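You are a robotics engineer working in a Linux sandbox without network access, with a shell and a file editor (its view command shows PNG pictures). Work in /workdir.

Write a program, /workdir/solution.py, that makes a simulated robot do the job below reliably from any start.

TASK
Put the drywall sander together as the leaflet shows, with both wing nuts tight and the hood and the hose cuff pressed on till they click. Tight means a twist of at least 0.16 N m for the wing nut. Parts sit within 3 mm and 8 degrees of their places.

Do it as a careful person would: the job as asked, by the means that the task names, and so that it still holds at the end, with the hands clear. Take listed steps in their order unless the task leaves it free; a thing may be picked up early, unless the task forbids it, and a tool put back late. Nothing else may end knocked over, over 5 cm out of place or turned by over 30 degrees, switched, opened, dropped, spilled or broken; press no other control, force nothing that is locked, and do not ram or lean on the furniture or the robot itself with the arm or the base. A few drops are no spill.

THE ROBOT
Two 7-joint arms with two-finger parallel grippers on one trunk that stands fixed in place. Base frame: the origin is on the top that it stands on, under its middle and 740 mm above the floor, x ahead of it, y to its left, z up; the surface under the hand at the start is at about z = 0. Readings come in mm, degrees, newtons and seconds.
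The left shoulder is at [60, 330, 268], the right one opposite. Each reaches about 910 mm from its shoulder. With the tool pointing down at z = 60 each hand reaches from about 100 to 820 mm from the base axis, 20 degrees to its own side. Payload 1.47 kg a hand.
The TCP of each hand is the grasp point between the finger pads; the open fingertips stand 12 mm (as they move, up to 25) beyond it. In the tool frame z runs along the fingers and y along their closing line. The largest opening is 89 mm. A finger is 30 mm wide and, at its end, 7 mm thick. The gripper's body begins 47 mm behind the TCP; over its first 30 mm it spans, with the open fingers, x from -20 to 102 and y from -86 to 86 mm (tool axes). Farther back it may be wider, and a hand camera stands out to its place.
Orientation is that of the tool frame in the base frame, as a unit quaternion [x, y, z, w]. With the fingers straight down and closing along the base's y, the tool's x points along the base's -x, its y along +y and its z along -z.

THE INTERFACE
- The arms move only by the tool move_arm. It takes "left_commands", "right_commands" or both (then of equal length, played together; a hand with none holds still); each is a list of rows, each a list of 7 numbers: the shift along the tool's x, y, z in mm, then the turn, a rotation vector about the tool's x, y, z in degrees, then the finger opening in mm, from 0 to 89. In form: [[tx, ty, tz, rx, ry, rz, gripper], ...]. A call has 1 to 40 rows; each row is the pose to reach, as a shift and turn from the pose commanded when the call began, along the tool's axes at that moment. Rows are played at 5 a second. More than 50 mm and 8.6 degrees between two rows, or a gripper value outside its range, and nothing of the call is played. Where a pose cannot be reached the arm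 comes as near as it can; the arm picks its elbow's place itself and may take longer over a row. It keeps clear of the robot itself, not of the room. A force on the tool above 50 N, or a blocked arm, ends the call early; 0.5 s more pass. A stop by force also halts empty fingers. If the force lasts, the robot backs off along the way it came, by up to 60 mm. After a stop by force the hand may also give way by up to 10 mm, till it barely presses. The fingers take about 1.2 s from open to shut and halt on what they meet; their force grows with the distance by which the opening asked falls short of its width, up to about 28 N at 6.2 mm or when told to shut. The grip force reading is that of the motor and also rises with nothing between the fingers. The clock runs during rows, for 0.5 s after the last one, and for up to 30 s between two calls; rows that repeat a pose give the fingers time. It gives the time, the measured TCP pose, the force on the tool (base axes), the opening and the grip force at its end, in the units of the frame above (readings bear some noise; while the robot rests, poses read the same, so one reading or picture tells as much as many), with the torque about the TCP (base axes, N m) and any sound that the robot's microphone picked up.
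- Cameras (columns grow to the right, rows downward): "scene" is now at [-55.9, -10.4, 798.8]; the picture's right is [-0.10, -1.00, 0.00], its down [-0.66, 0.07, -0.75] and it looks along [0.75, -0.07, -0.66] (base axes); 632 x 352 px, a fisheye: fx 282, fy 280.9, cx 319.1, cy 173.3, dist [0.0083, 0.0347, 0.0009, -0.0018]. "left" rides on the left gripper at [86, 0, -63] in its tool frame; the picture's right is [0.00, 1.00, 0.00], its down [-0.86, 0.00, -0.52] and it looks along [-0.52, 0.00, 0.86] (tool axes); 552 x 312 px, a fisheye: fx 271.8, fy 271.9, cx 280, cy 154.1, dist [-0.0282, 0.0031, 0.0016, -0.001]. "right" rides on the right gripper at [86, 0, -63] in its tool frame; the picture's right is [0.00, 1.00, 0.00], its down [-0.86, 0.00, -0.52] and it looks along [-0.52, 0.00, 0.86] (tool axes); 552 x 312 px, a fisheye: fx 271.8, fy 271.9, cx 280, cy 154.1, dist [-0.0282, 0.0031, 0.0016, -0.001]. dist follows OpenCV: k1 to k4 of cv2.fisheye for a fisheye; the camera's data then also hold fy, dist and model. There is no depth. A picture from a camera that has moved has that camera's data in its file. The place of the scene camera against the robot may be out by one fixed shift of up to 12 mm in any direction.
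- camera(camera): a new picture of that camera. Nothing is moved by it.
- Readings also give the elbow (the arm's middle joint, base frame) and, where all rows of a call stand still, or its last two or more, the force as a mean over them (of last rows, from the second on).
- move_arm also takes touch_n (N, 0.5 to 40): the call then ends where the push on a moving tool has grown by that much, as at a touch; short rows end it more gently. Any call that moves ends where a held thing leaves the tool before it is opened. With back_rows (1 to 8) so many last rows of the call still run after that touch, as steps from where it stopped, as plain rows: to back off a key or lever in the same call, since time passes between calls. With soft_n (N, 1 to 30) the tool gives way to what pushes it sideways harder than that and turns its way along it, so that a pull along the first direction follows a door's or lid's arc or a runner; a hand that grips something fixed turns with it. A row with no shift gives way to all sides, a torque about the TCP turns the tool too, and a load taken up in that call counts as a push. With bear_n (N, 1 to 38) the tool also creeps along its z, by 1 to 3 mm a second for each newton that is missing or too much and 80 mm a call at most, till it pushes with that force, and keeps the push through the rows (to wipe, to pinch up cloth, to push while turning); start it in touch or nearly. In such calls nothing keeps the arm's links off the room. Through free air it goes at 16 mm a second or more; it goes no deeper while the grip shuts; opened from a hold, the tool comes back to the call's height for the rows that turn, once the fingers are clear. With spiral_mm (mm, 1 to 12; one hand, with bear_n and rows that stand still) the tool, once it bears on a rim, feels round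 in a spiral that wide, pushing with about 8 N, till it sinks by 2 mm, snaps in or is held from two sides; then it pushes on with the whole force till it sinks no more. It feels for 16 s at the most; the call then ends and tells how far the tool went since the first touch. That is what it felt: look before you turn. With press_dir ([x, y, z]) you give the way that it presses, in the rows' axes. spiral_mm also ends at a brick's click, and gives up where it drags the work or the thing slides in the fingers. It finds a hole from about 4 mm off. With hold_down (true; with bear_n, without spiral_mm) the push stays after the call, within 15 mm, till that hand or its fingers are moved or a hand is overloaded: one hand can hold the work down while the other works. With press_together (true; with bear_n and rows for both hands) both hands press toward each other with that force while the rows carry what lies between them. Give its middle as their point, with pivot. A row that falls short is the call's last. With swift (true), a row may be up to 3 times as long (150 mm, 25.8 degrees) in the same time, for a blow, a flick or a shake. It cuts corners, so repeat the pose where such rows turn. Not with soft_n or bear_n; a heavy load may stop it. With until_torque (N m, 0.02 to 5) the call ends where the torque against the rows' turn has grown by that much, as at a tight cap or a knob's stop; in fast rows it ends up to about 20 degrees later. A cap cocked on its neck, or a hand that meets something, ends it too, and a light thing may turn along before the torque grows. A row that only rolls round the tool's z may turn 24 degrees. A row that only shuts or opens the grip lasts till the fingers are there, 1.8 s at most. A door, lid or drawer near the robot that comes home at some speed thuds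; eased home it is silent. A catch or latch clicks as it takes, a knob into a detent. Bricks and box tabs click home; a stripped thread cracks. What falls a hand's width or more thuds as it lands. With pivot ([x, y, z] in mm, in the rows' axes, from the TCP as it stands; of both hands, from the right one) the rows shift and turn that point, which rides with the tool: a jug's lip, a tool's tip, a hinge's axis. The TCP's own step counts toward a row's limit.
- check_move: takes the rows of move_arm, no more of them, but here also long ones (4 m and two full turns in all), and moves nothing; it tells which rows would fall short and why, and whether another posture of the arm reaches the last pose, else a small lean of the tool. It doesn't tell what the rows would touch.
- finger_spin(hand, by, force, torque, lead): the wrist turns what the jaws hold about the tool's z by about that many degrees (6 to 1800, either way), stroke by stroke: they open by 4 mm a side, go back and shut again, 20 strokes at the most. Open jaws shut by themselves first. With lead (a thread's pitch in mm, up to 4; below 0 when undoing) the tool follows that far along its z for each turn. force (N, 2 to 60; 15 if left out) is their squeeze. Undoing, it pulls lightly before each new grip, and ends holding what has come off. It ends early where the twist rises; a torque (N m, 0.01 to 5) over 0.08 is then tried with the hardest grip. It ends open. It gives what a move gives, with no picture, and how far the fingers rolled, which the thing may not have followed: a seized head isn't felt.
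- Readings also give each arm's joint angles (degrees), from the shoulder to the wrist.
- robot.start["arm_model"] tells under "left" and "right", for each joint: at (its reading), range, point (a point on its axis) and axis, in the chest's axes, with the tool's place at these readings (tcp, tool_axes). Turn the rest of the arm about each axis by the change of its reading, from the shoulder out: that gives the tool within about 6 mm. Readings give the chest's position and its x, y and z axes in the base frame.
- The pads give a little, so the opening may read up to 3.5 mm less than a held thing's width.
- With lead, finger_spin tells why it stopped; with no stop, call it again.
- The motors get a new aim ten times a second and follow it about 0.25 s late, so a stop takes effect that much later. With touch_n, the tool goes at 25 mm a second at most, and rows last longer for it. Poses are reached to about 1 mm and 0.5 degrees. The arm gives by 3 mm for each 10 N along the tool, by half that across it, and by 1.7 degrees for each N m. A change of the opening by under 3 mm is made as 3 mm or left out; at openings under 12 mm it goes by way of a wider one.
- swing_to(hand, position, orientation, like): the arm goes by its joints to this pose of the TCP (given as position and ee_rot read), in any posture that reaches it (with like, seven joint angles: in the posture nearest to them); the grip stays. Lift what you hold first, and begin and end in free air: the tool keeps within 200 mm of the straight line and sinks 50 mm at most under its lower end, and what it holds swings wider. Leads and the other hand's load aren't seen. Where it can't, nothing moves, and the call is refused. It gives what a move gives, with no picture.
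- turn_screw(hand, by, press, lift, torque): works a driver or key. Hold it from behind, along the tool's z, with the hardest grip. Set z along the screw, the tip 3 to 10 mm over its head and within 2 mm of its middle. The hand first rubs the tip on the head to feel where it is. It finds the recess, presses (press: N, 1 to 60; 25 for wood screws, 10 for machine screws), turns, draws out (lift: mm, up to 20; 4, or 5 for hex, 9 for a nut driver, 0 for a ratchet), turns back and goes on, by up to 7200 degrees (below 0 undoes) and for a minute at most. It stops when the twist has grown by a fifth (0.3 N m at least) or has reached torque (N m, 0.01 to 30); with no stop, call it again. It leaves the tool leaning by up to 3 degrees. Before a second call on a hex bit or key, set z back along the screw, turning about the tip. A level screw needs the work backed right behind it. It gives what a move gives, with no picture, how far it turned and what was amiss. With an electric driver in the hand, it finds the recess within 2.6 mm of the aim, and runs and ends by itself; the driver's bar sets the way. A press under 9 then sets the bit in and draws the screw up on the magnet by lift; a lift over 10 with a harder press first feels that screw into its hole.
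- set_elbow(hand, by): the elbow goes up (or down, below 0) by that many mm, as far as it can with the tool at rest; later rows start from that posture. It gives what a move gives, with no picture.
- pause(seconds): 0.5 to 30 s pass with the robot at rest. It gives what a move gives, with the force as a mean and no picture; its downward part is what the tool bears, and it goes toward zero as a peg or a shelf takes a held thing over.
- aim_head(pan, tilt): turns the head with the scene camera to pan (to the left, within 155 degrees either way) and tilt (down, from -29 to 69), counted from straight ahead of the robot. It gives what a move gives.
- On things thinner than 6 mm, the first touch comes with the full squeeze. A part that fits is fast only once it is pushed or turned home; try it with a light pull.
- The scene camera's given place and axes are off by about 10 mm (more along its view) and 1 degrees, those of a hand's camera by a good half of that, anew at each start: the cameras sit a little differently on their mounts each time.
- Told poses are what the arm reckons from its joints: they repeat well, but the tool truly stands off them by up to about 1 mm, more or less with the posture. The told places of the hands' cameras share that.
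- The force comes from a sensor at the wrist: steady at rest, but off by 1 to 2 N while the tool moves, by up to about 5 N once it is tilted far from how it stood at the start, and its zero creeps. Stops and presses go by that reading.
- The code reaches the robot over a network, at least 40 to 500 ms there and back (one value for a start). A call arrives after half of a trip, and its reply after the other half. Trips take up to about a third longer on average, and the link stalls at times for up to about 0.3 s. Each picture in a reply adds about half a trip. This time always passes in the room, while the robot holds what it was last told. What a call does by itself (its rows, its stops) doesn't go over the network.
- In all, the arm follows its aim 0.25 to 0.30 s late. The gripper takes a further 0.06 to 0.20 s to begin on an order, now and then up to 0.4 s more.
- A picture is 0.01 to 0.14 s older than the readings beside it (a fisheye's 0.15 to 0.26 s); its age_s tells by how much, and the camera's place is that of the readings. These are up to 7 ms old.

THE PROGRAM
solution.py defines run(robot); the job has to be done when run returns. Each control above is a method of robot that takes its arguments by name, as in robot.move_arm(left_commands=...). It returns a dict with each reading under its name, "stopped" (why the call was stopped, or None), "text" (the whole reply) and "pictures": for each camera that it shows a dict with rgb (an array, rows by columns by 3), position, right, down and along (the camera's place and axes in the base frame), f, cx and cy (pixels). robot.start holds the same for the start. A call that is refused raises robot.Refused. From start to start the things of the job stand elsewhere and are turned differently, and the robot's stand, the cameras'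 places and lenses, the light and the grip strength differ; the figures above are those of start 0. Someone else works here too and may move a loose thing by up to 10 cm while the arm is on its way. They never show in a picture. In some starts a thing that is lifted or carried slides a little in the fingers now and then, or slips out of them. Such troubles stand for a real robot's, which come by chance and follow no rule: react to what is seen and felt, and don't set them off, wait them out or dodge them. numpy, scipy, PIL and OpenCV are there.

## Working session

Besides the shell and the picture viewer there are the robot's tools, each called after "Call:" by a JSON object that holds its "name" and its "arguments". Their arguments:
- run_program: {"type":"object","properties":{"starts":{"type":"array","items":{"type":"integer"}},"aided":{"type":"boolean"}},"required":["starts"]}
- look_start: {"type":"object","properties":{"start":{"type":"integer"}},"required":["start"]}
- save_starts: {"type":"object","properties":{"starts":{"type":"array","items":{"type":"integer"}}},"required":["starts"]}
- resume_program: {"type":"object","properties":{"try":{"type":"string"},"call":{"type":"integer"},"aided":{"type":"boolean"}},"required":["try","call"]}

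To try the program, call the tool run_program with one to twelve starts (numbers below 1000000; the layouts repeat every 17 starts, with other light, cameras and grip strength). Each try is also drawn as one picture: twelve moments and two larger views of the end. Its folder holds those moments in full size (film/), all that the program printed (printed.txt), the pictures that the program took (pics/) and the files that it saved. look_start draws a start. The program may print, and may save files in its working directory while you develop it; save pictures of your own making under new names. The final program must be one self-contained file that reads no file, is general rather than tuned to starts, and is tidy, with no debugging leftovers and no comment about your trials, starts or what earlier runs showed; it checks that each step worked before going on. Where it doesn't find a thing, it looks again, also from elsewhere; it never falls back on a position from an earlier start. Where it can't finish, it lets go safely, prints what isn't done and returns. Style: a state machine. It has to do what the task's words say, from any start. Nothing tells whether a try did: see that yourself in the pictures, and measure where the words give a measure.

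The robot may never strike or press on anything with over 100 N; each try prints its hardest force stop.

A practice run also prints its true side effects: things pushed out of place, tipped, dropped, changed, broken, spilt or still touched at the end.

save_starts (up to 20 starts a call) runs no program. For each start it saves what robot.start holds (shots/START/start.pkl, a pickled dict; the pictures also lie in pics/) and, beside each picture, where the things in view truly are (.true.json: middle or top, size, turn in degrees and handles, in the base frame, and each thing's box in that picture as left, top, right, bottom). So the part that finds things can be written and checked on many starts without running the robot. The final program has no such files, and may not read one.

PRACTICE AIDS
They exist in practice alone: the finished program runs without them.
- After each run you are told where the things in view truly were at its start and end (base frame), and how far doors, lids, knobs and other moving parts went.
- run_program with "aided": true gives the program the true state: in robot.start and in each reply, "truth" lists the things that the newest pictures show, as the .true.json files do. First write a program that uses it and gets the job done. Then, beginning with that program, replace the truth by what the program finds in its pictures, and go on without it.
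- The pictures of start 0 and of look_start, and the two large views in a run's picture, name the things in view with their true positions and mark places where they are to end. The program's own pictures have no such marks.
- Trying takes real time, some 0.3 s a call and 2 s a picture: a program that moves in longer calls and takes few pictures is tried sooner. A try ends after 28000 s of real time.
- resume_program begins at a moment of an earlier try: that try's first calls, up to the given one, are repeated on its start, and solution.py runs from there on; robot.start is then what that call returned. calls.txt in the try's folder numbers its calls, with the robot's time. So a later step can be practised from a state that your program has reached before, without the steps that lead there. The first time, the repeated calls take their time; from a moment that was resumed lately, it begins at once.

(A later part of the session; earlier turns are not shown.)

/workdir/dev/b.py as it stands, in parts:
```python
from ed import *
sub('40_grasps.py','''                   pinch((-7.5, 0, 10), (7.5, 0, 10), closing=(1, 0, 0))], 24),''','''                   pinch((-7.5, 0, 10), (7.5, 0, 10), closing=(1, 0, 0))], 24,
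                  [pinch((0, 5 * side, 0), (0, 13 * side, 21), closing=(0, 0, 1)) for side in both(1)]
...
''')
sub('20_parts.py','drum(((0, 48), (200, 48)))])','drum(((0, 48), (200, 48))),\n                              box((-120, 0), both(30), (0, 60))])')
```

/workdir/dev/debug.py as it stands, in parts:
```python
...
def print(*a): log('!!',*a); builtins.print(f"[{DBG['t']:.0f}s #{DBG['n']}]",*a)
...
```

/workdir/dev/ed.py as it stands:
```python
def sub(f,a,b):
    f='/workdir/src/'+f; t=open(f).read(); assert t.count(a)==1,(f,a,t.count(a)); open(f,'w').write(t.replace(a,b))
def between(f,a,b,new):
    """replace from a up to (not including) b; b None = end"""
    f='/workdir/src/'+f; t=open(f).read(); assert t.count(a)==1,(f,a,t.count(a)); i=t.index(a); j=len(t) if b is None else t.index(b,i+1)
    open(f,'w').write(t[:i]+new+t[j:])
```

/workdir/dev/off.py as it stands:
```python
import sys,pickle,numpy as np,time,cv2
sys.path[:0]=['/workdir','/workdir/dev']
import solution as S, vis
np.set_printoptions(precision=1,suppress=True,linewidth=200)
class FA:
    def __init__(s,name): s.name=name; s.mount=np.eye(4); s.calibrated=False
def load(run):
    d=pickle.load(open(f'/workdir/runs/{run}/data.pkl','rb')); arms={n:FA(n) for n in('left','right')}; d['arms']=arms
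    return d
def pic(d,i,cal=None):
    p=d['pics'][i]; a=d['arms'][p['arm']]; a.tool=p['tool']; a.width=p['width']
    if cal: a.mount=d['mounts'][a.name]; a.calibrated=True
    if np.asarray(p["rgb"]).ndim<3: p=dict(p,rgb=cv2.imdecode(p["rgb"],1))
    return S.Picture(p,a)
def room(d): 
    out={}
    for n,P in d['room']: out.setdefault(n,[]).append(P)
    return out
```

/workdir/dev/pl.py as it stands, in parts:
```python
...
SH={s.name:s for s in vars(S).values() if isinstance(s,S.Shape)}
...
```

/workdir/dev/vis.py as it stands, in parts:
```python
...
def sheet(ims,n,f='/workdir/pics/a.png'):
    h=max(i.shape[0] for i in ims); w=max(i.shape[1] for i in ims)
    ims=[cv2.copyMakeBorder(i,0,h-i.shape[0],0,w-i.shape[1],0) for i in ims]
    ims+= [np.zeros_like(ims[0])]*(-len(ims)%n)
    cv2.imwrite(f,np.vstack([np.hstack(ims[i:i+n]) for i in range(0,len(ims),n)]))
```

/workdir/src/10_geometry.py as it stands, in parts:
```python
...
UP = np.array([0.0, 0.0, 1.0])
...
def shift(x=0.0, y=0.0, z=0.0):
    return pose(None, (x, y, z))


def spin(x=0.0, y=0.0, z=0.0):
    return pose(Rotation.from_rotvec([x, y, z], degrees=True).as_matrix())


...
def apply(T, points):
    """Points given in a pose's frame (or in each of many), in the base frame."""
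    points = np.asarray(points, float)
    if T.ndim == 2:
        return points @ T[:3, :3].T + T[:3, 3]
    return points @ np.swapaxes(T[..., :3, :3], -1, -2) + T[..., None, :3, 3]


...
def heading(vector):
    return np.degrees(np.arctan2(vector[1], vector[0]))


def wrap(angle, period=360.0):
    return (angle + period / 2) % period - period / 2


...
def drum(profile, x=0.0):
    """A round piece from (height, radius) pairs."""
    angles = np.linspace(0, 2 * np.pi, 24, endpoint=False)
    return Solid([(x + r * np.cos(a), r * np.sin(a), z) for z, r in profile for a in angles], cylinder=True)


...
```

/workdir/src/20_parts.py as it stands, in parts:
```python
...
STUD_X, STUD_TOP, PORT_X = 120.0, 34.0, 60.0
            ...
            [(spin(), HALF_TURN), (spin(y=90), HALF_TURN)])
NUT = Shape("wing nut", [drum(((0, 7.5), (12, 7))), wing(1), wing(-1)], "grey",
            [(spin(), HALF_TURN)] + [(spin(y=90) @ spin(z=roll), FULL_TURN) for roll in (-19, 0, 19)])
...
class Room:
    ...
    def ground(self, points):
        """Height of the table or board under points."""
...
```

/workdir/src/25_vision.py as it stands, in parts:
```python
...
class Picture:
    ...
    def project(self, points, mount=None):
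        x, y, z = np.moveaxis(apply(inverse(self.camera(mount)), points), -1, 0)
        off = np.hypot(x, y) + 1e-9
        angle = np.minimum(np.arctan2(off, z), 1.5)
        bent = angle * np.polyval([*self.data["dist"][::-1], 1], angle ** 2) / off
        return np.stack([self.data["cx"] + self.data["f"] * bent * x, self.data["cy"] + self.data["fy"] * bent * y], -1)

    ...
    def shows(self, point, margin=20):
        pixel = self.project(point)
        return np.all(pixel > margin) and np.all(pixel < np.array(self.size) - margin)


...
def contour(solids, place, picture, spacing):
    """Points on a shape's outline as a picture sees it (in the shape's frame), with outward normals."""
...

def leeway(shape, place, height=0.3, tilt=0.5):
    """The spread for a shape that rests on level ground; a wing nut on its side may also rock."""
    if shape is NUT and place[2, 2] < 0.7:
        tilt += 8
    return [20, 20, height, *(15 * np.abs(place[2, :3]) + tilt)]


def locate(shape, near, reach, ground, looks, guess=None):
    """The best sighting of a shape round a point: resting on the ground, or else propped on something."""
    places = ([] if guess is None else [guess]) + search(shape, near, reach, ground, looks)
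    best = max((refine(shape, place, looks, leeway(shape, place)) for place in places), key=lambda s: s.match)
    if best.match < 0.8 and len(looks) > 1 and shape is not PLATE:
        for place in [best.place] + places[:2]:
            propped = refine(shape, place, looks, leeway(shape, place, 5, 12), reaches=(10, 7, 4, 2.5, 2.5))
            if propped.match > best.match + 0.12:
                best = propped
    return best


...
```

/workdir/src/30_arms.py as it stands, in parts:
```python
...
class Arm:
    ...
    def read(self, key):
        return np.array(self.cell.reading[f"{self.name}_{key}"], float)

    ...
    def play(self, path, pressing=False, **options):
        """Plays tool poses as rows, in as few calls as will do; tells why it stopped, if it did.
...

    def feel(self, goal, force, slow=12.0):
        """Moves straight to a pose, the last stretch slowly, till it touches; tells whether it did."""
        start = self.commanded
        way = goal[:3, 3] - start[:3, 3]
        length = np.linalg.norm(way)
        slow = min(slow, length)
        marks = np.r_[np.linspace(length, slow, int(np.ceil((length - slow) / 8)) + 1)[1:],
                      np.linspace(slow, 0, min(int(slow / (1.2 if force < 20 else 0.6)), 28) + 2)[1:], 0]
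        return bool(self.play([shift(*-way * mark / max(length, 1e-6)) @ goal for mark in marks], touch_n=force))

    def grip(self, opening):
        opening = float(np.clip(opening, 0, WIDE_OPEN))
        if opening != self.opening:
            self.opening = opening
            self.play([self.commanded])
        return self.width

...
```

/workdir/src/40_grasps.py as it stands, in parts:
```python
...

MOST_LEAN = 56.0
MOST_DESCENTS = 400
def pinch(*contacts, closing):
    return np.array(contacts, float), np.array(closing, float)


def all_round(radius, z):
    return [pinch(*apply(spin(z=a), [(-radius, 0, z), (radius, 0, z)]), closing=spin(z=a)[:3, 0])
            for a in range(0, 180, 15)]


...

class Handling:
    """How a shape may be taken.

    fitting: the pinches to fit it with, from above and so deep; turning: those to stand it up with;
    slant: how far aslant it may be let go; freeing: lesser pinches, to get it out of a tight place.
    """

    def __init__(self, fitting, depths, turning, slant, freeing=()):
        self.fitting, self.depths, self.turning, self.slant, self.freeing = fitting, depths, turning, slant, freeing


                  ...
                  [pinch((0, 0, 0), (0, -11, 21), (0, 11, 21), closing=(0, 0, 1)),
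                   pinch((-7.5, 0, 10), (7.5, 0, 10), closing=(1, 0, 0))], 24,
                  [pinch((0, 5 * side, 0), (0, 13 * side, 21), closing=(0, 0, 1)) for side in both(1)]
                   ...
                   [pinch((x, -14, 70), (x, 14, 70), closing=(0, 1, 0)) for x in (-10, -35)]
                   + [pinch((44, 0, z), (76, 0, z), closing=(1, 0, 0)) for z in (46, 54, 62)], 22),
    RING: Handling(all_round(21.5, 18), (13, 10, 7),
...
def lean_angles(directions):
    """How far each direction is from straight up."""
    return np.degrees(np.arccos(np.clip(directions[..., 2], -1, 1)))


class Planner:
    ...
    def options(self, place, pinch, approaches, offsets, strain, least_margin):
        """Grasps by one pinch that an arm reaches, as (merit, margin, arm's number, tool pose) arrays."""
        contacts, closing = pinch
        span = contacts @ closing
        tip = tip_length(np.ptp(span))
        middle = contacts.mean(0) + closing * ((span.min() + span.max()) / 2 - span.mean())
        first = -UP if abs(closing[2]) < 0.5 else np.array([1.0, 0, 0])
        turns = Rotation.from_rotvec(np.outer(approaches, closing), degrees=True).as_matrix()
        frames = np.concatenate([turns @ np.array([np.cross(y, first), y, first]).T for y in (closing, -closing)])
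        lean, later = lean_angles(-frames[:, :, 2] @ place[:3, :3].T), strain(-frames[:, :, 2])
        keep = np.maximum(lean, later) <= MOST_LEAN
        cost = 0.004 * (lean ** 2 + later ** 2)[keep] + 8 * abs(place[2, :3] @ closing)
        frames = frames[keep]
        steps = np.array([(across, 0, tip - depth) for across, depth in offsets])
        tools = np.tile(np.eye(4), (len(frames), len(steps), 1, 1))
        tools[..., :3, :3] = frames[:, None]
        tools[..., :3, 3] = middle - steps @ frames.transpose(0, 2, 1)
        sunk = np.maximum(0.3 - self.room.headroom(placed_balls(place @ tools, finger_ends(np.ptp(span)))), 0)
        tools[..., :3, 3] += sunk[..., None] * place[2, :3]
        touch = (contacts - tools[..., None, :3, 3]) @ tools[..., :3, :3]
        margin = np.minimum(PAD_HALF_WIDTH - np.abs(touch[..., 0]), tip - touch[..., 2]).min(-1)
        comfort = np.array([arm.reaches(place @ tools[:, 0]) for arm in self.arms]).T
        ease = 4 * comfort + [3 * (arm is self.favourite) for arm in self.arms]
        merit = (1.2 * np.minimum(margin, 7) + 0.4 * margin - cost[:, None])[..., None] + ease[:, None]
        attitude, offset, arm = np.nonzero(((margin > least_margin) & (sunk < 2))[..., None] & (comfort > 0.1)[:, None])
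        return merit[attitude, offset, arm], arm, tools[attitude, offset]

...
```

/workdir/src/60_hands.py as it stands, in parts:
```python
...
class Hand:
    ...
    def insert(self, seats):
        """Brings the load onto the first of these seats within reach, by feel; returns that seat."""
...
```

```bash
cd /workdir/runs; cat 040_start9/log.txt | cut -c1-200
```

```text
[56s c5 #48] mount left [-3.1  0.8  0.2] [0.23, 0.04, -0.1] 9
[83s c6 #67] mount right [3.  4.4 2.6] [0.27, -0.34, -0.62] 9
[83s c12 #67] surveyed; missing [] boards 2
[108s c13 #79] measured r clamp bar [ 418.2 -213.7   11. ] yaw 91.3 tilt 0 err [1.2 0.3 0. ] true yaw -89.0 tilt 0 match 0.98
[108s c13 #79] plan r seats 4 w 26/42 lean 0 tool [ 0.   0.  27.4] descents 1
[108s c13 #79] PICK
[108s c14 #80]    check: (row 37: the arm would meet the other arm; short by 5.0 mm and 208.0 degrees; another posture of the arm reaches the last pose)
[134s c15 #91] plate r plate [260.8  81.3  17. ] yaw 69.6 tilt 0 err [0.8 0.3 0. ] true yaw -110.0 tilt 0 match 0.64
[139s c15 #95]   confirm 0.99 [ 0.2 -0.8 -0.1]
[145s c15 #98]   take width 25.9
[145s c15 #98] FIT
[154s c15 #102]     lower [304.3 199.   61.2] touch goal z 58.0 w 25.9
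[154s c15 #102]   ledge -0.3
[158s c15 #104]     lower [302.3 194.3  57.4] - goal z 57.2 w 25.9
[161s c15 #105]     lower [301.9 194.   42.4] touch goal z 35.9 w 25.9
[161s c15 #105]   inserted, depth 18.8
[171s c15 #114] measured r clamp bar [ 416.9 -144.6   11.1] yaw 91.3 tilt 0 err [ 0.9 -0.6  0.1] true yaw -89.0 tilt 0 match 0.98
[171s c16 #114] plan r seats 2 w 26/42 lean 0 tool [ 0.   0.  27.4] descents 1
[171s c16 #114] PICK
[177s c16 #120] plate r plate [261.3  81.5  17. ] yaw 69.6 tilt 0 err [ 1.3  0.5 -0. ] true yaw -110.0 tilt 0 match 0.70
[183s c16 #124]   confirm 0.98 [-0.   0.1 -0.1]
[190s c16 #127]   take width 25.9
[190s c16 #127] FIT
[198s c16 #131]     lower [221.4 -25.9  61.6] touch goal z 57.9 w 25.9
[198s c16 #131]   ledge +0.2
[201s c16 #133]     lower [219.5 -30.7  60.9] touch goal z 57.6 w 25.9
[204s c16 #135]     lower [218.6 -32.6  57.2] - goal z 57.6 w 25.9
[207s c16 #136]     lower [218.9 -32.   42.7] touch goal z 36.3 w 25.9
[207s c16 #136]   inserted, depth 18.9
[217s c17 #145] measured r wing nut [ 330.7 -164.8   13.1] yaw -83.9 tilt 92 err [ 1.7 -0.8  0.1] true yaw 90.0 tilt 90 match 0.86
[217s c19 #145] plan r places 6 w 21/37 lean 8 tool [-20.5   2.8  10.5] [ 387.5 -188.3   13.5] tilt 90 descents 15
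[217s c19 #145] PICK
[223s c19 #149]   confirm 0.85 [ 0.5 -0.5 -0. ]
[230s c19 #152]   take width 21.1
[230s c19 #152] RESTAGE
[240s c19 #155]     lower [ 398.6 -185.1   34.5] touch goal z 28.2 w 21.1
[249s c20 #165] measured r wing nut [ 398.2 -191.    13. ] yaw 111.5 tilt 93 err [ 0.2 -1.   0. ] true yaw -90.0 tilt 90 match 0.81
[249s c22 #165] plan r places 3 w 38/54 lean 33 tool [-21.8   3.6  16.9] [ 398. -184.    9.] tilt 24 descents 19
[249s c22 #165] PICK
[256s c23 #169]   confirm 0.62 [-0.8  0.1  0. ]
[264s c23 #172]   take width 54.5
[264s c23 #172] !! pick: the fingers did not close rightly on the wing nut
[264s c23 #172] RECOVER
[267s c23 #174]    blocked: the right arm has no posture for that pose [ 46.9  18.1 -32.7 115.   16.   83.5   4.7] [ 151.8 -165.1   94.3] [  5.9 -15.2   0. ] -159
[273s c24 #180] measured r wing nut [ 206.7 -144.     7.1] yaw 62.5 tilt 97 err [ 0.7  0.  -0.9] true yaw -82.0 tilt 90 match 0.85
[273s c26 #180] plan l places 3 w 38/54 lean 30 tool [-22.3   2.   15.7] [ 320.7 -161.1    9. ] tilt 24 descents 23
[296s c28 #189] measured l wing nut [ 206.2 -142.3    7.1] yaw 59.1 tilt 97 err [ 0.2  1.7 -0.9] true yaw -82.0 tilt 90 match 0.85
[296s c31 #189] plan l places 3 w 38/54 lean 30 tool [-22.2   2.3  15.7] [ 321.9 -211.1    9. ] tilt 24 descents 19
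[296s c31 #189] PICK
[304s c31 #193]   confirm 0.64 [-0.7  2.8 -0. ]
[311s c31 #196]   take width 37.9
[311s c31 #196] RESTAGE
[319s c32 #199]     lower [ 316.  -198.5   33. ] touch goal z 26.7 w 37.9
[336s c34 #218] SEEK [ 323.8 -215.2   16.5] ['wing nut [ 401.3 -177.2   13.5] yaw 68.5 tilt 91 err [-0.7  1.8  0.5] true yaw -115.0 tilt 90']
[336s c34 #218] measured l wing nut [ 323.8 -215.2   16.5] yaw -66.0 tilt 0 err [-0.2  1.8 -0.5] true yaw 114.0 tilt 0 match 0.95
[336s c34 #218] plan l seats 21 w 3/19 lean 0 tool [ 0.  0. 39.] descents 1
[336s c34 #218] PICK
[343s c35 #224] plate l plate [259.9  83.5  17. ] yaw 69.9 tilt 0 err [-0.1  2.5  0. ] true yaw -110.0 tilt 0 match 0.81
[348s c35 #228]   confirm 0.73 [-0.2 -1.6 -0. ]
[354s c35 #231]   take width 3.6
[354s c35 #231] FIT
[362s c35 #235]     lower [215.8 -25.5  72.4] touch goal z 69.0 w 3.6
[362s c35 #235]   ledge -0.1
[366s c35 #237]     lower [218.8 -29.7  71.3] - goal z 68.4 w 3.6
[367s c35 #238]     lower [218.2 -29.2  68.6] touch goal z 56.7 w 3.6
[367s c35 #238]   inserted, depth 3.8
[367s c35 #238] SCREW
[534s c35 #314]   screwed 5.98
[534s c35 #314]   twists [-0.0, -0.01, 0.0, -0.02, -0.01, 0.0, -0.01, 0.0, 0.0, -0.01, -0.01, -0.01, 0.04, 0.11, 0.16, 0.21, 0.27, 0.28, 0.33]
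[541s c37 #318]    blocked: no clear way for the right arm [ 13.2 -29.5 -63.2 113.7 -26.6  81.4 142.7] [ 459.9 -182.4  100.2] [ 1.4 16.3 -0. ] -5
[556s c38 #325] measured r wing nut [ 403.2 -179.9   13.3] yaw 68.8 tilt 91 err [ 1.2 -0.9  0.3] true yaw -115.0 tilt 90 match 0.85
[556s c40 #325] plan r places 3 w 38/54 lean 46 tool [-20.2   5.1  22.4] [ 400.7 -188.     7.9] tilt 15 descents 24
[556s c40 #325] PICK
[563s c40 #329]   confirm 0.97 [-0.6  0.1 -0. ]
[571s c40 #332]   take width 53.3
[571s c40 #332] !! pick: the fingers did not close rightly on the wing nut
[571s c40 #332] RECOVER
[579s c41 #340] measured r wing nut [ 386.2 -160.5   16.5] yaw 21.3 tilt 0 err [ 1.2 -0.5 -0.5] true yaw -159.0 tilt 0 match 0.6
[579s c42 #340] plan r seats 11 w 3/19 lean 0 tool [ 0.  0. 39.] descents 1
[579s c42 #340] PICK
[591s c42 #351] plate r plate [262.6  82.8  17. ] yaw 69.4 tilt 0 err [ 1.6 -0.2  0. ] true yaw -111.0 tilt 0 match 0.57
[600s c42 #356]   confirm 0.60 [-0.5  0.5 -0. ]
[607s c42 #359]   take width 3.6
[607s c42 #359] FIT
[624s c43 #368]     lower [303.2 191.2  75. ] touch goal z 69.9 w 3.6
[624s c43 #368]   ledge +1.6
[628s c43 #370]     lower [304.3 196.3  74.1] - goal z 71.0 w 3.6
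[629s c43 #371]     lower [304.1 196.8  73.1] touch goal z 59.3 w 3.6
[632s c43 #372]     lower [304.6 195.1  70.3] touch goal z 56.7 w 3.6
[632s c43 #372]   inserted, depth 4.7
[632s c43 #372] SCREW
[802s c43 #446]   screwed 5.98
[802s c43 #446]   twists [-0.0, 0.01, 0.01, 0.01, 0.02, 0.01, 0.01, 0.01, 0.01, 0.0, -0.0, 0.01, -0.07, 0.11, 0.18, 0.23, 0.32]
[819s c44 #457] measured l dust grid [311.3 469.   16.8] yaw 93.1 tilt 0 err [-0.7  0.  -0.2] true yaw -87.0 tilt 0 match 0.82
[819s c44 #457] plan l seats 2 w 8/24 lean 0 tool [ 0.   0.  33.8] descents 1
[819s c44 #457] PICK
[829s c44 #467] plate l plate [262.6  83.7  17. ] yaw 68.7 tilt 0 err [-0.4  1.7  0. ] true yaw -111.0 tilt 0 match 0.72
[837s c44 #471]   confirm 1.00 [-0.4  0.5  0.1]
[844s c44 #474]   take width 7.9
[844s c44 #474] FIT
[855s c45 #478]     lower [259.3  85.1  57.4] touch goal z 51.9 w 7.9
[855s c45 #478]   ledge +2.0
[858s c45 #480]     lower [262.2  83.   56.2] touch goal z 53.4 w 7.9
[861s c45 #482]     lower [262.1  82.8  53.9] - goal z 53.4 w 7.9
[864s c45 #483]     lower [262.3  82.7  47.5] touch goal z 45.1 w 7.9
[864s c45 #483]   inserted, depth 9.9
[875s c46 #492] measured l hood [448.1 487.5  32.6] yaw 90.5 tilt 108 err [0.1 0.5 0.6] true yaw 91.0 tilt 108 match 0.56
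[875s c49 #492] plan l places 3 w 32/39 lean 33 tool [60.  23.4 55.9] [380.6 475.8  17.5] tilt 22 descents 20
[875s c49 #492] PICK
[886s c50 #496]   confirm 0.54 [ 1.1 -0.6 -0.3]
[888s c50 #497]   take width 38.4
[888s c50 #497] !! pick: the fingers met something on their way to the hood
[888s c50 #497] RECOVER
[897s c50 #505] measured l hood [447.1 487.   32.2] yaw 91.0 tilt 108 err [ 0.1 -0.   0.2] true yaw 91.0 tilt 108 match 0.66
[897s c54 #505] plan l places 3 w 32/39 lean 33 tool [60.  23.4 55.9] [410.1 475.8  17.5] tilt 22 descents 23
[897s c54 #505] PICK
[912s c54 #514]   confirm 0.64 [-0.3  0.7 -0.2]
[914s c54 #515]   take width 39.6
[914s c54 #515] !! pick: the fingers met something on their way to the hood
[914s c54 #515] RECOVER
[930s c55 #529] measured l hood [446.5 487.1  31.5] yaw 91.5 tilt 108 err [-0.5  0.1 -0.5] true yaw 91.0 tilt 108 match 0.66
[930s c67 #529] plan l places 6 w 32/39 lean 4 tool [60. 24. 57.] [357.9 466.6  43.9] tilt 108 descents 15
[930s c67 #529] PICK
[950s c67 #533]   confirm 0.44 [ 0.8 -0.3 -0.2]
[954s c67 #534]   take width 39.1
[954s c67 #534] !! pick: the fingers met something on their way to the hood
[954s c67 #534] RECOVER
[966s c68 #546] measured l hood [447.  486.9  32. ] yaw 91.3 tilt 108 err [-0.  -0.1 -0. ] true yaw 91.0 tilt 108 match 0.65
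[966s c80 #546] plan l places 6 w 32/39 lean 5 tool [60. 24. 49.] [357.8 466.9  44.1] tilt 108 descents 16
[966s c80 #546] PICK
[983s c80 #550]   confirm 0.42 [ 1.4  0.2 -0.3]
[990s c81 #553]   take width 30.7
[990s c81 #553] RESTAGE
[998s c81 #559]     lower [401.2 534.9  52.8] touch goal z 46.8 w 30.7
[1010s c82 #572] measured l hood [395.9 470.3  32. ] yaw 99.0 tilt 108 err [-0.1 -0.7 -0. ] true yaw 99.0 tilt 108 match 0.66
[1010s c85 #572] plan l places 3 w 32/39 lean 33 tool [60.  23.4 55.9] [380.6 475.8  17.5] tilt 22 descents 20
[1010s c85 #572] PICK
[1020s c85 #576]   confirm 0.71 [-0.9 -0.3 -0.2]
[1022s c85 #577]   take width 39.1
[1022s c85 #577] !! pick: the fingers met something on their way to the hood
[1022s c85 #577] !! not done: hood, suction ring, hose cuff
[1026s c86 #580] !! cpu 86 swings 26 bar:1 bar:2 nut:1 T0.33/6.0 nut:2 T0.32/6.0 grid:2
```

```bash
cd /workdir/runs; ls 040_start0; sed -n '1,5p' 040_start0/calls.txt | cut -c1-300; grep -c . 040_start0/calls.txt; cat > ../dev/rolls.py <<'E'
from pl import *
for run in sys.argv[1:]:
    d=load(run)
    for p in d['plans']:
        n,P,_=p['room'][p['part']]
        if n=='wing nut': print(run,p['n'],p['fav'],S.apply(P,S.NUT.middle),'axis yaw %.0f'%S.heading(P[:3,2]),'tilt %.0f'%S.lean_angles(P[:3,2]),'roll %.0f'%np.degrees(np.arcsin(P[2,1])))
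E
cd ..; OMP_NUM_THREADS=1 python3 dev/rolls.py 040_start{0,5,9}
```

```text
calls.txt
data.pkl
film
film.png
log.txt
pics
printed.txt
solution.py
1 0.1 s check_move
2 2.8 s move_arm
3 3.1 s check_move
4 7.0 s move_arm
5 7.1 s camera
474
040_start0 188 right [ 213.6 -247.2    7.1] axis yaw 53 tilt 92 roll 6
040_start0 197 left [ 214.1 -247.8    7.1] axis yaw 53 tilt 93 roll 1
040_start0 217 left [ 360.8 -159.8   13.1] axis yaw -101 tilt 93 roll -15
040_start0 243 left [ 356.1 -158.5   13.3] axis yaw 39 tilt 94 roll -17
040_start0 274 left [ 269.5 -168.    13.1] axis yaw -174 tilt 95 roll 15
040_start0 300 left [ 412.9 -135.9   13.1] axis yaw -141 tilt 92 roll -17
040_start0 326 left [ 411.8 -135.8   13.1] axis yaw -139 tilt 92 roll -13
040_start0 360 right [ 411.7 -106.4   13.6] axis yaw 109 tilt 96 roll -17
040_start0 380 right [ 407.7 -135.3   13.8] axis yaw 122 tilt 88 roll -15
040_start0 401 right [ 408.5 -127.5   16.5] axis yaw 164 tilt 0 roll -0
040_start0 443 right [ 341.3 -164.4   16.5] axis yaw 42 tilt 0 roll -0
040_start5 180 right [ 211.6 -210.6    7.5] axis yaw -112 tilt 90 roll -5
040_start5 197 left [ 210.6 -209.1    7.1] axis yaw -111 tilt 96 roll -1
040_start5 217 left [ 336.1 -143.4   13.2] axis yaw 119 tilt 92 roll -16
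040_start5 237 left [ 337.4 -143.    13.4] axis yaw 61 tilt 91 roll -18
040_start5 257 left [ 341.4 -145.5   13.1] axis yaw 61 tilt 93 roll 15
040_start5 277 left [ 337.3 -141.6   13.6] axis yaw 40 tilt 92 roll -18
040_start5 297 left [ 342.6 -145.8   13.1] axis yaw 61 tilt 93 roll 15
040_start5 317 left [ 340.3 -146.3   13.2] axis yaw 41 tilt 92 roll 15
040_start5 337 left [ 340.4 -146.8   13.6] axis yaw 42 tilt 92 roll 18
040_start5 357 left [ 336.8 -141.9   13.3] axis yaw 40 tilt 91 roll -18
040_start5 386 right [ 220.6 -141.5    7. ] axis yaw 44 tilt 93 roll -4
040_start5 399 left [ 219.9 -140.7    7.5] axis yaw 44 tilt 90 roll -4
040_start5 421 right [ 344.2 -145.8   13.2] axis yaw 61 tilt 95 roll 16
040_start5 446 right [416.5 -95.6  13.1] axis yaw 41 tilt 92 roll 13
040_start5 459 left [415.8 -95.4  13.4] axis yaw 42 tilt 94 roll 17
040_start5 516 right [ 338.3 -140.6   13.6] axis yaw 21 tilt 92 roll -18
040_start5 537 right [413.6 -91.5  13.5] axis yaw 40 tilt 93 roll -18
040_start9 145 right [ 330.7 -164.8   13.1] axis yaw 179 tilt 92 roll 15
040_start9 165 right [ 398.2 -191.    13. ] axis yaw 1 tilt 93 roll 9
040_start9 180 right [ 206.7 -144.     7.1] axis yaw -82 tilt 97 roll 5
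040_start9 189 left [ 206.2 -142.3    7.1] axis yaw -81 tilt 97 roll 6
040_start9 218 left [ 323.8 -215.2   16.5] axis yaw 145 tilt 0 roll 0
040_start9 325 right [ 403.2 -179.9   13.3] axis yaw -27 tilt 91 roll 14
040_start9 340 right [ 386.2 -160.5   16.5] axis yaw -73 tilt 0 roll 0
```

```bash
cd /workdir; cat > dev/pp.py <<'E'
from pl import *
# pp.py run n n n : pictures nearest after those call numbers, with model overlay
run=sys.argv[1]; d=load(run); ims=[]
for n in map(int,sys.argv[2:]):
    i=min(range(len(d['pics'])),key=lambda i:abs(d['pics'][i]['n']-n)); p=d['pics'][i]
    P=pic(d,i); P.arm.mount=p['mount']; im=cv2.resize(P.rgb[...,::-1].astype(np.uint8),None,fx=1.5,fy=1.5,interpolation=cv2.INTER_CUBIC)
    for name,place,seat in p['room']:
        if place is None or SH[name] not in S.PARTS+(S.PLATE,): continue
        if not P.shows(S.apply(place,SH[name].middle),-60): continue
        pts,_=S.contour(SH[name].solids,place,P,3)
        for u in P.project(S.apply(place,pts)): cv2.circle(im,(int((u[0]+.5)*1.5),int((u[1]+.5)*1.5)),1,(0,255,0),-1)
    cv2.putText(im,f"#{p['n']} {p['state']}",(3,14),0,.5,(0,255,255),1); ims.append(im)
vis.sheet(ims,2)
E
OMP_NUM_THREADS=1 python3 dev/pp.py 040_start9 488 492 496 533; sed -n '495,500p;532,536p;550,554p' runs/040_start9/calls.txt
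```

```text
495 885.6 s move_arm
496 885.7 s camera
497 887.7 s move_arm
498 889.5 s move_arm
499 891.2 s move_arm
500 891.5 s check_move
532 950.3 s move_arm
533 950.4 s camera
534 954.0 s move_arm
535 956.0 s move_arm
536 957.7 s move_arm
550 983.4 s camera
551 987.3 s move_arm
552 988.5 s move_arm
553 989.8 s move_arm
554 990.0 s check_move
```

View /workdir/pics/a.png

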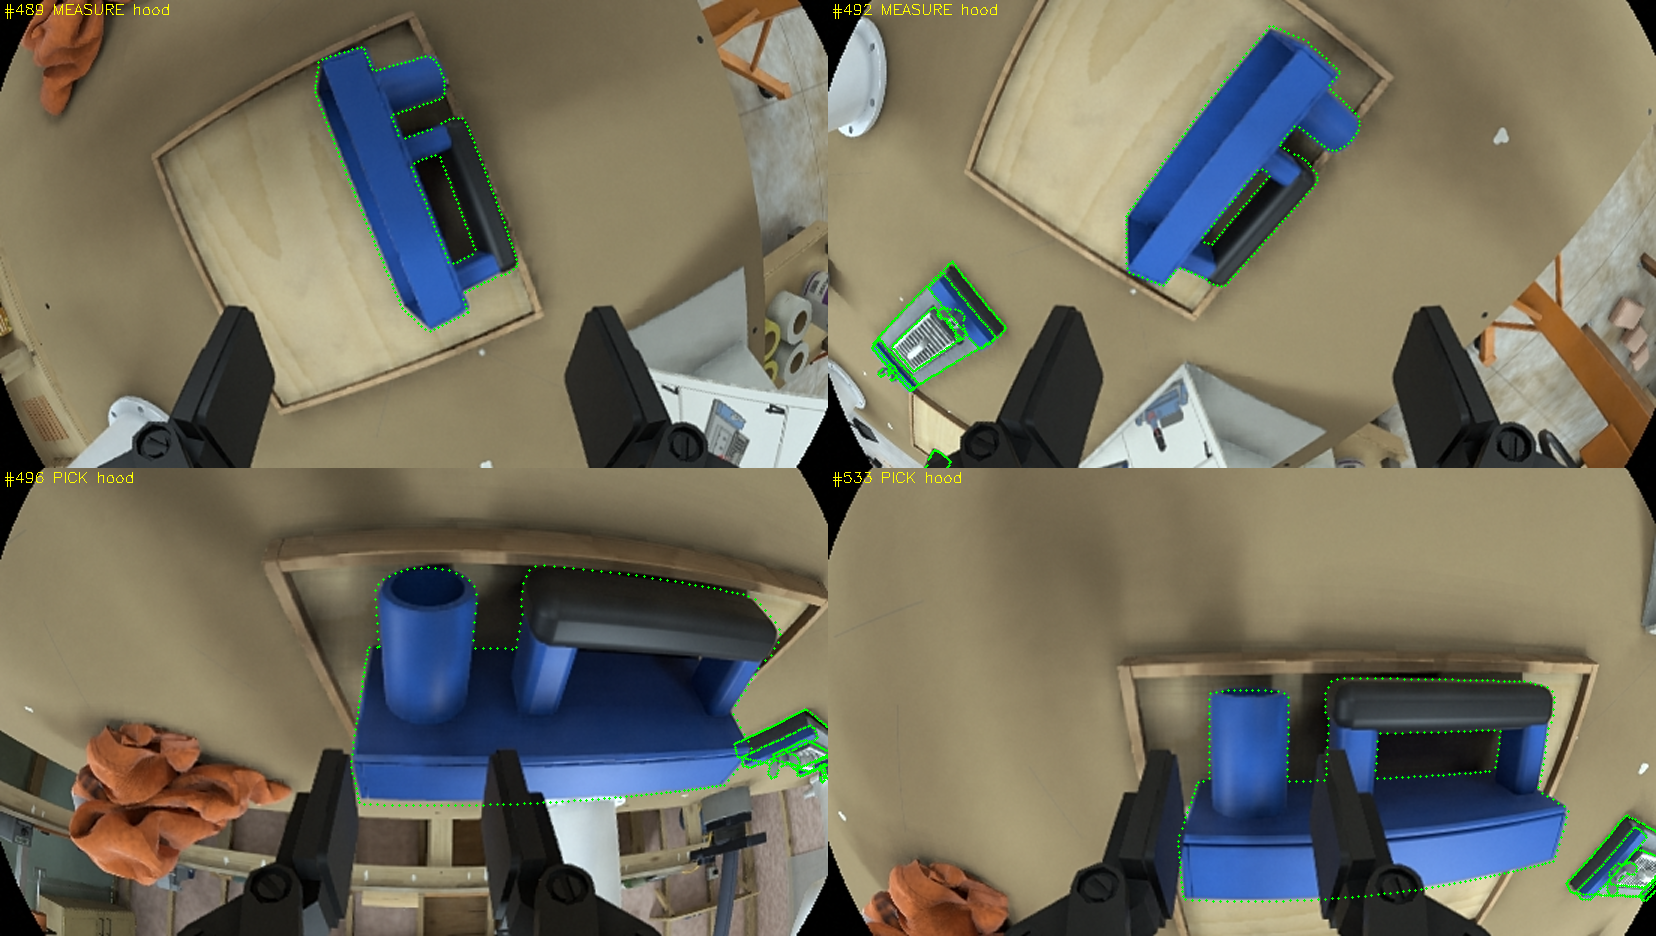

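```bash
cd /workdir; cat > /tmp/e.py <<'E'
import sys; sys.path.insert(0,'/workdir/dev')
from ed import *
# --- feel: treat a shortfall as a touch
between('30_arms.py','    def feel(self','    def grip(self','''    def feel(self, goal, force, slow=12.0):
        """Moves straight to a pose, the last stretch slowly, till it touches; tells whether it did."""
        way = goal[:3, 3] - self.commanded[:3, 3]
        length = max(np.linalg.norm(way), 1e-6)
        slow = min(slow, length)
        marks = np.r_[np.linspace(length, slow, int(np.ceil((length - slow) / 8)) + 1)[1:],
                      np.linspace(slow, 0, min(int(slow / (1.2 if force < 20 else 0.6)), 28) + 2)[1:], 0]
        if self.play([shift(*-way * mark / length) @ goal for mark in marks], pressing=True, touch_n=force):
            return True
        short = (goal - self.tool)[:3, 3] @ way / length
        if short > 1.5:
            self.play([shift(*-way * short / length) @ goal], pressing=True)
        return short > 1.5

''')
# --- nut model
sub('20_parts.py','drum(((0, 7.5), (12, 7)))','drum(((0, 7.5), (12, 7.4)))')
between('25_vision.py','def leeway(','def locate(','''def leeway(shape, place, height=0.3, tilt=0.5):
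    """The spread for a shape that rests on level ground; a wing nut on its side may also rock."""
    rocking = 10 * UP if shape is NUT and place[2, 2] < 0.7 else 0
    return [20, 20, height, *(15 * np.abs(place[2, :3]) + tilt + rocking)]


''')
sub('40_grasps.py','MOST_LEAN = 56.0','MOST_LEAN = 66.0')
between('40_grasps.py','def all_round(','class Handling','''def across(radius, z, angles=range(0, 180, 15), x=0.0):
    """Pinches across a round piece."""
    return [pinch(*apply(shift(x, 0, z) @ spin(z=angle), [(-radius, 0, 0), (radius, 0, 0)]), closing=spin(z=angle)[:3, 0])
            for angle in angles]


def wing_tips(up):
    """The level pinch across the wing tips of a lying nut, so low that it catches a tip that touches the ground."""
    roll = spin(z=np.clip(wrap(heading(up), 180), -25, 25))
    low = -4.4 * np.sign(up[0])
    return pinch(*apply(roll, [(low, -18.8, 16), (low, 18.8, 16)]), closing=roll[:3, 1])


''')
sub('40_grasps.py','(1, 0, 0))], 24,','(1, 0, 0))], 26,')
sub('40_grasps.py',"[pinch((44, 0, z), (76, 0, z), closing=(1, 0, 0)) for z in (46, 54, 62)], 22)","[port for z in (50, 62) for port in across(16, z, (-24, -12, 0, 12, 24), PORT_X)], 22)")
t=open('/workdir/src/40_grasps.py').read().replace('all_round(','across(').replace('for across, depth in offsets','for aside, depth in offsets').replace('[(across, 0, tip - depth)','[(aside, 0, tip - depth)').replace('for across, depth','for aside, depth')
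open('/workdir/src/40_grasps.py','w').write(t)
E
python3 /tmp/e.py; grep -n "across" src/*.py
```

```text
src/10_geometry.py:84:    across = np.cross(UP, axis)
src/10_geometry.py:85:    size = np.linalg.norm(across)
src/10_geometry.py:86:    return across / size * angle_between(UP, axis) if size > 1e-9 else np.zeros(3)
src/25_vision.py:179:    across = np.arange(-2.5, 2.6, 0.5)
src/25_vision.py:181:        colours = profile(picture.rgb, offset[:, None] + across)
src/30_arms.py:43:    across = [side * (opening / 2 + out) for side in both(1) for out in (0, 7)]
src/30_arms.py:44:    return np.array(list(itertools.product(both(PAD_HALF_WIDTH), across, [tip_length(opening)], [0])))
src/40_grasps.py:11:def across(radius, z, angles=range(0, 180, 15), x=0.0):
src/40_grasps.py:12:    """Pinches across a round piece."""
src/40_grasps.py:18:    """The level pinch across the wing tips of a lying nut, so low that it catches a tip that touches the ground."""
src/40_grasps.py:49:                   + [port for z in (50, 62) for port in across(16, z, (-24, -12, 0, 12, 24), PORT_X)], 22),
src/40_grasps.py:50:    RING: Handling(across(21.5, 18), (13, 10, 7),
src/40_grasps.py:51:                   across(21.5, 13) + across(21.5, 5), 40),
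src/40_grasps.py:52:    CUFF: Handling(across(18, 48), (12,), across(18, 46) + across(20, 14), 18),
```

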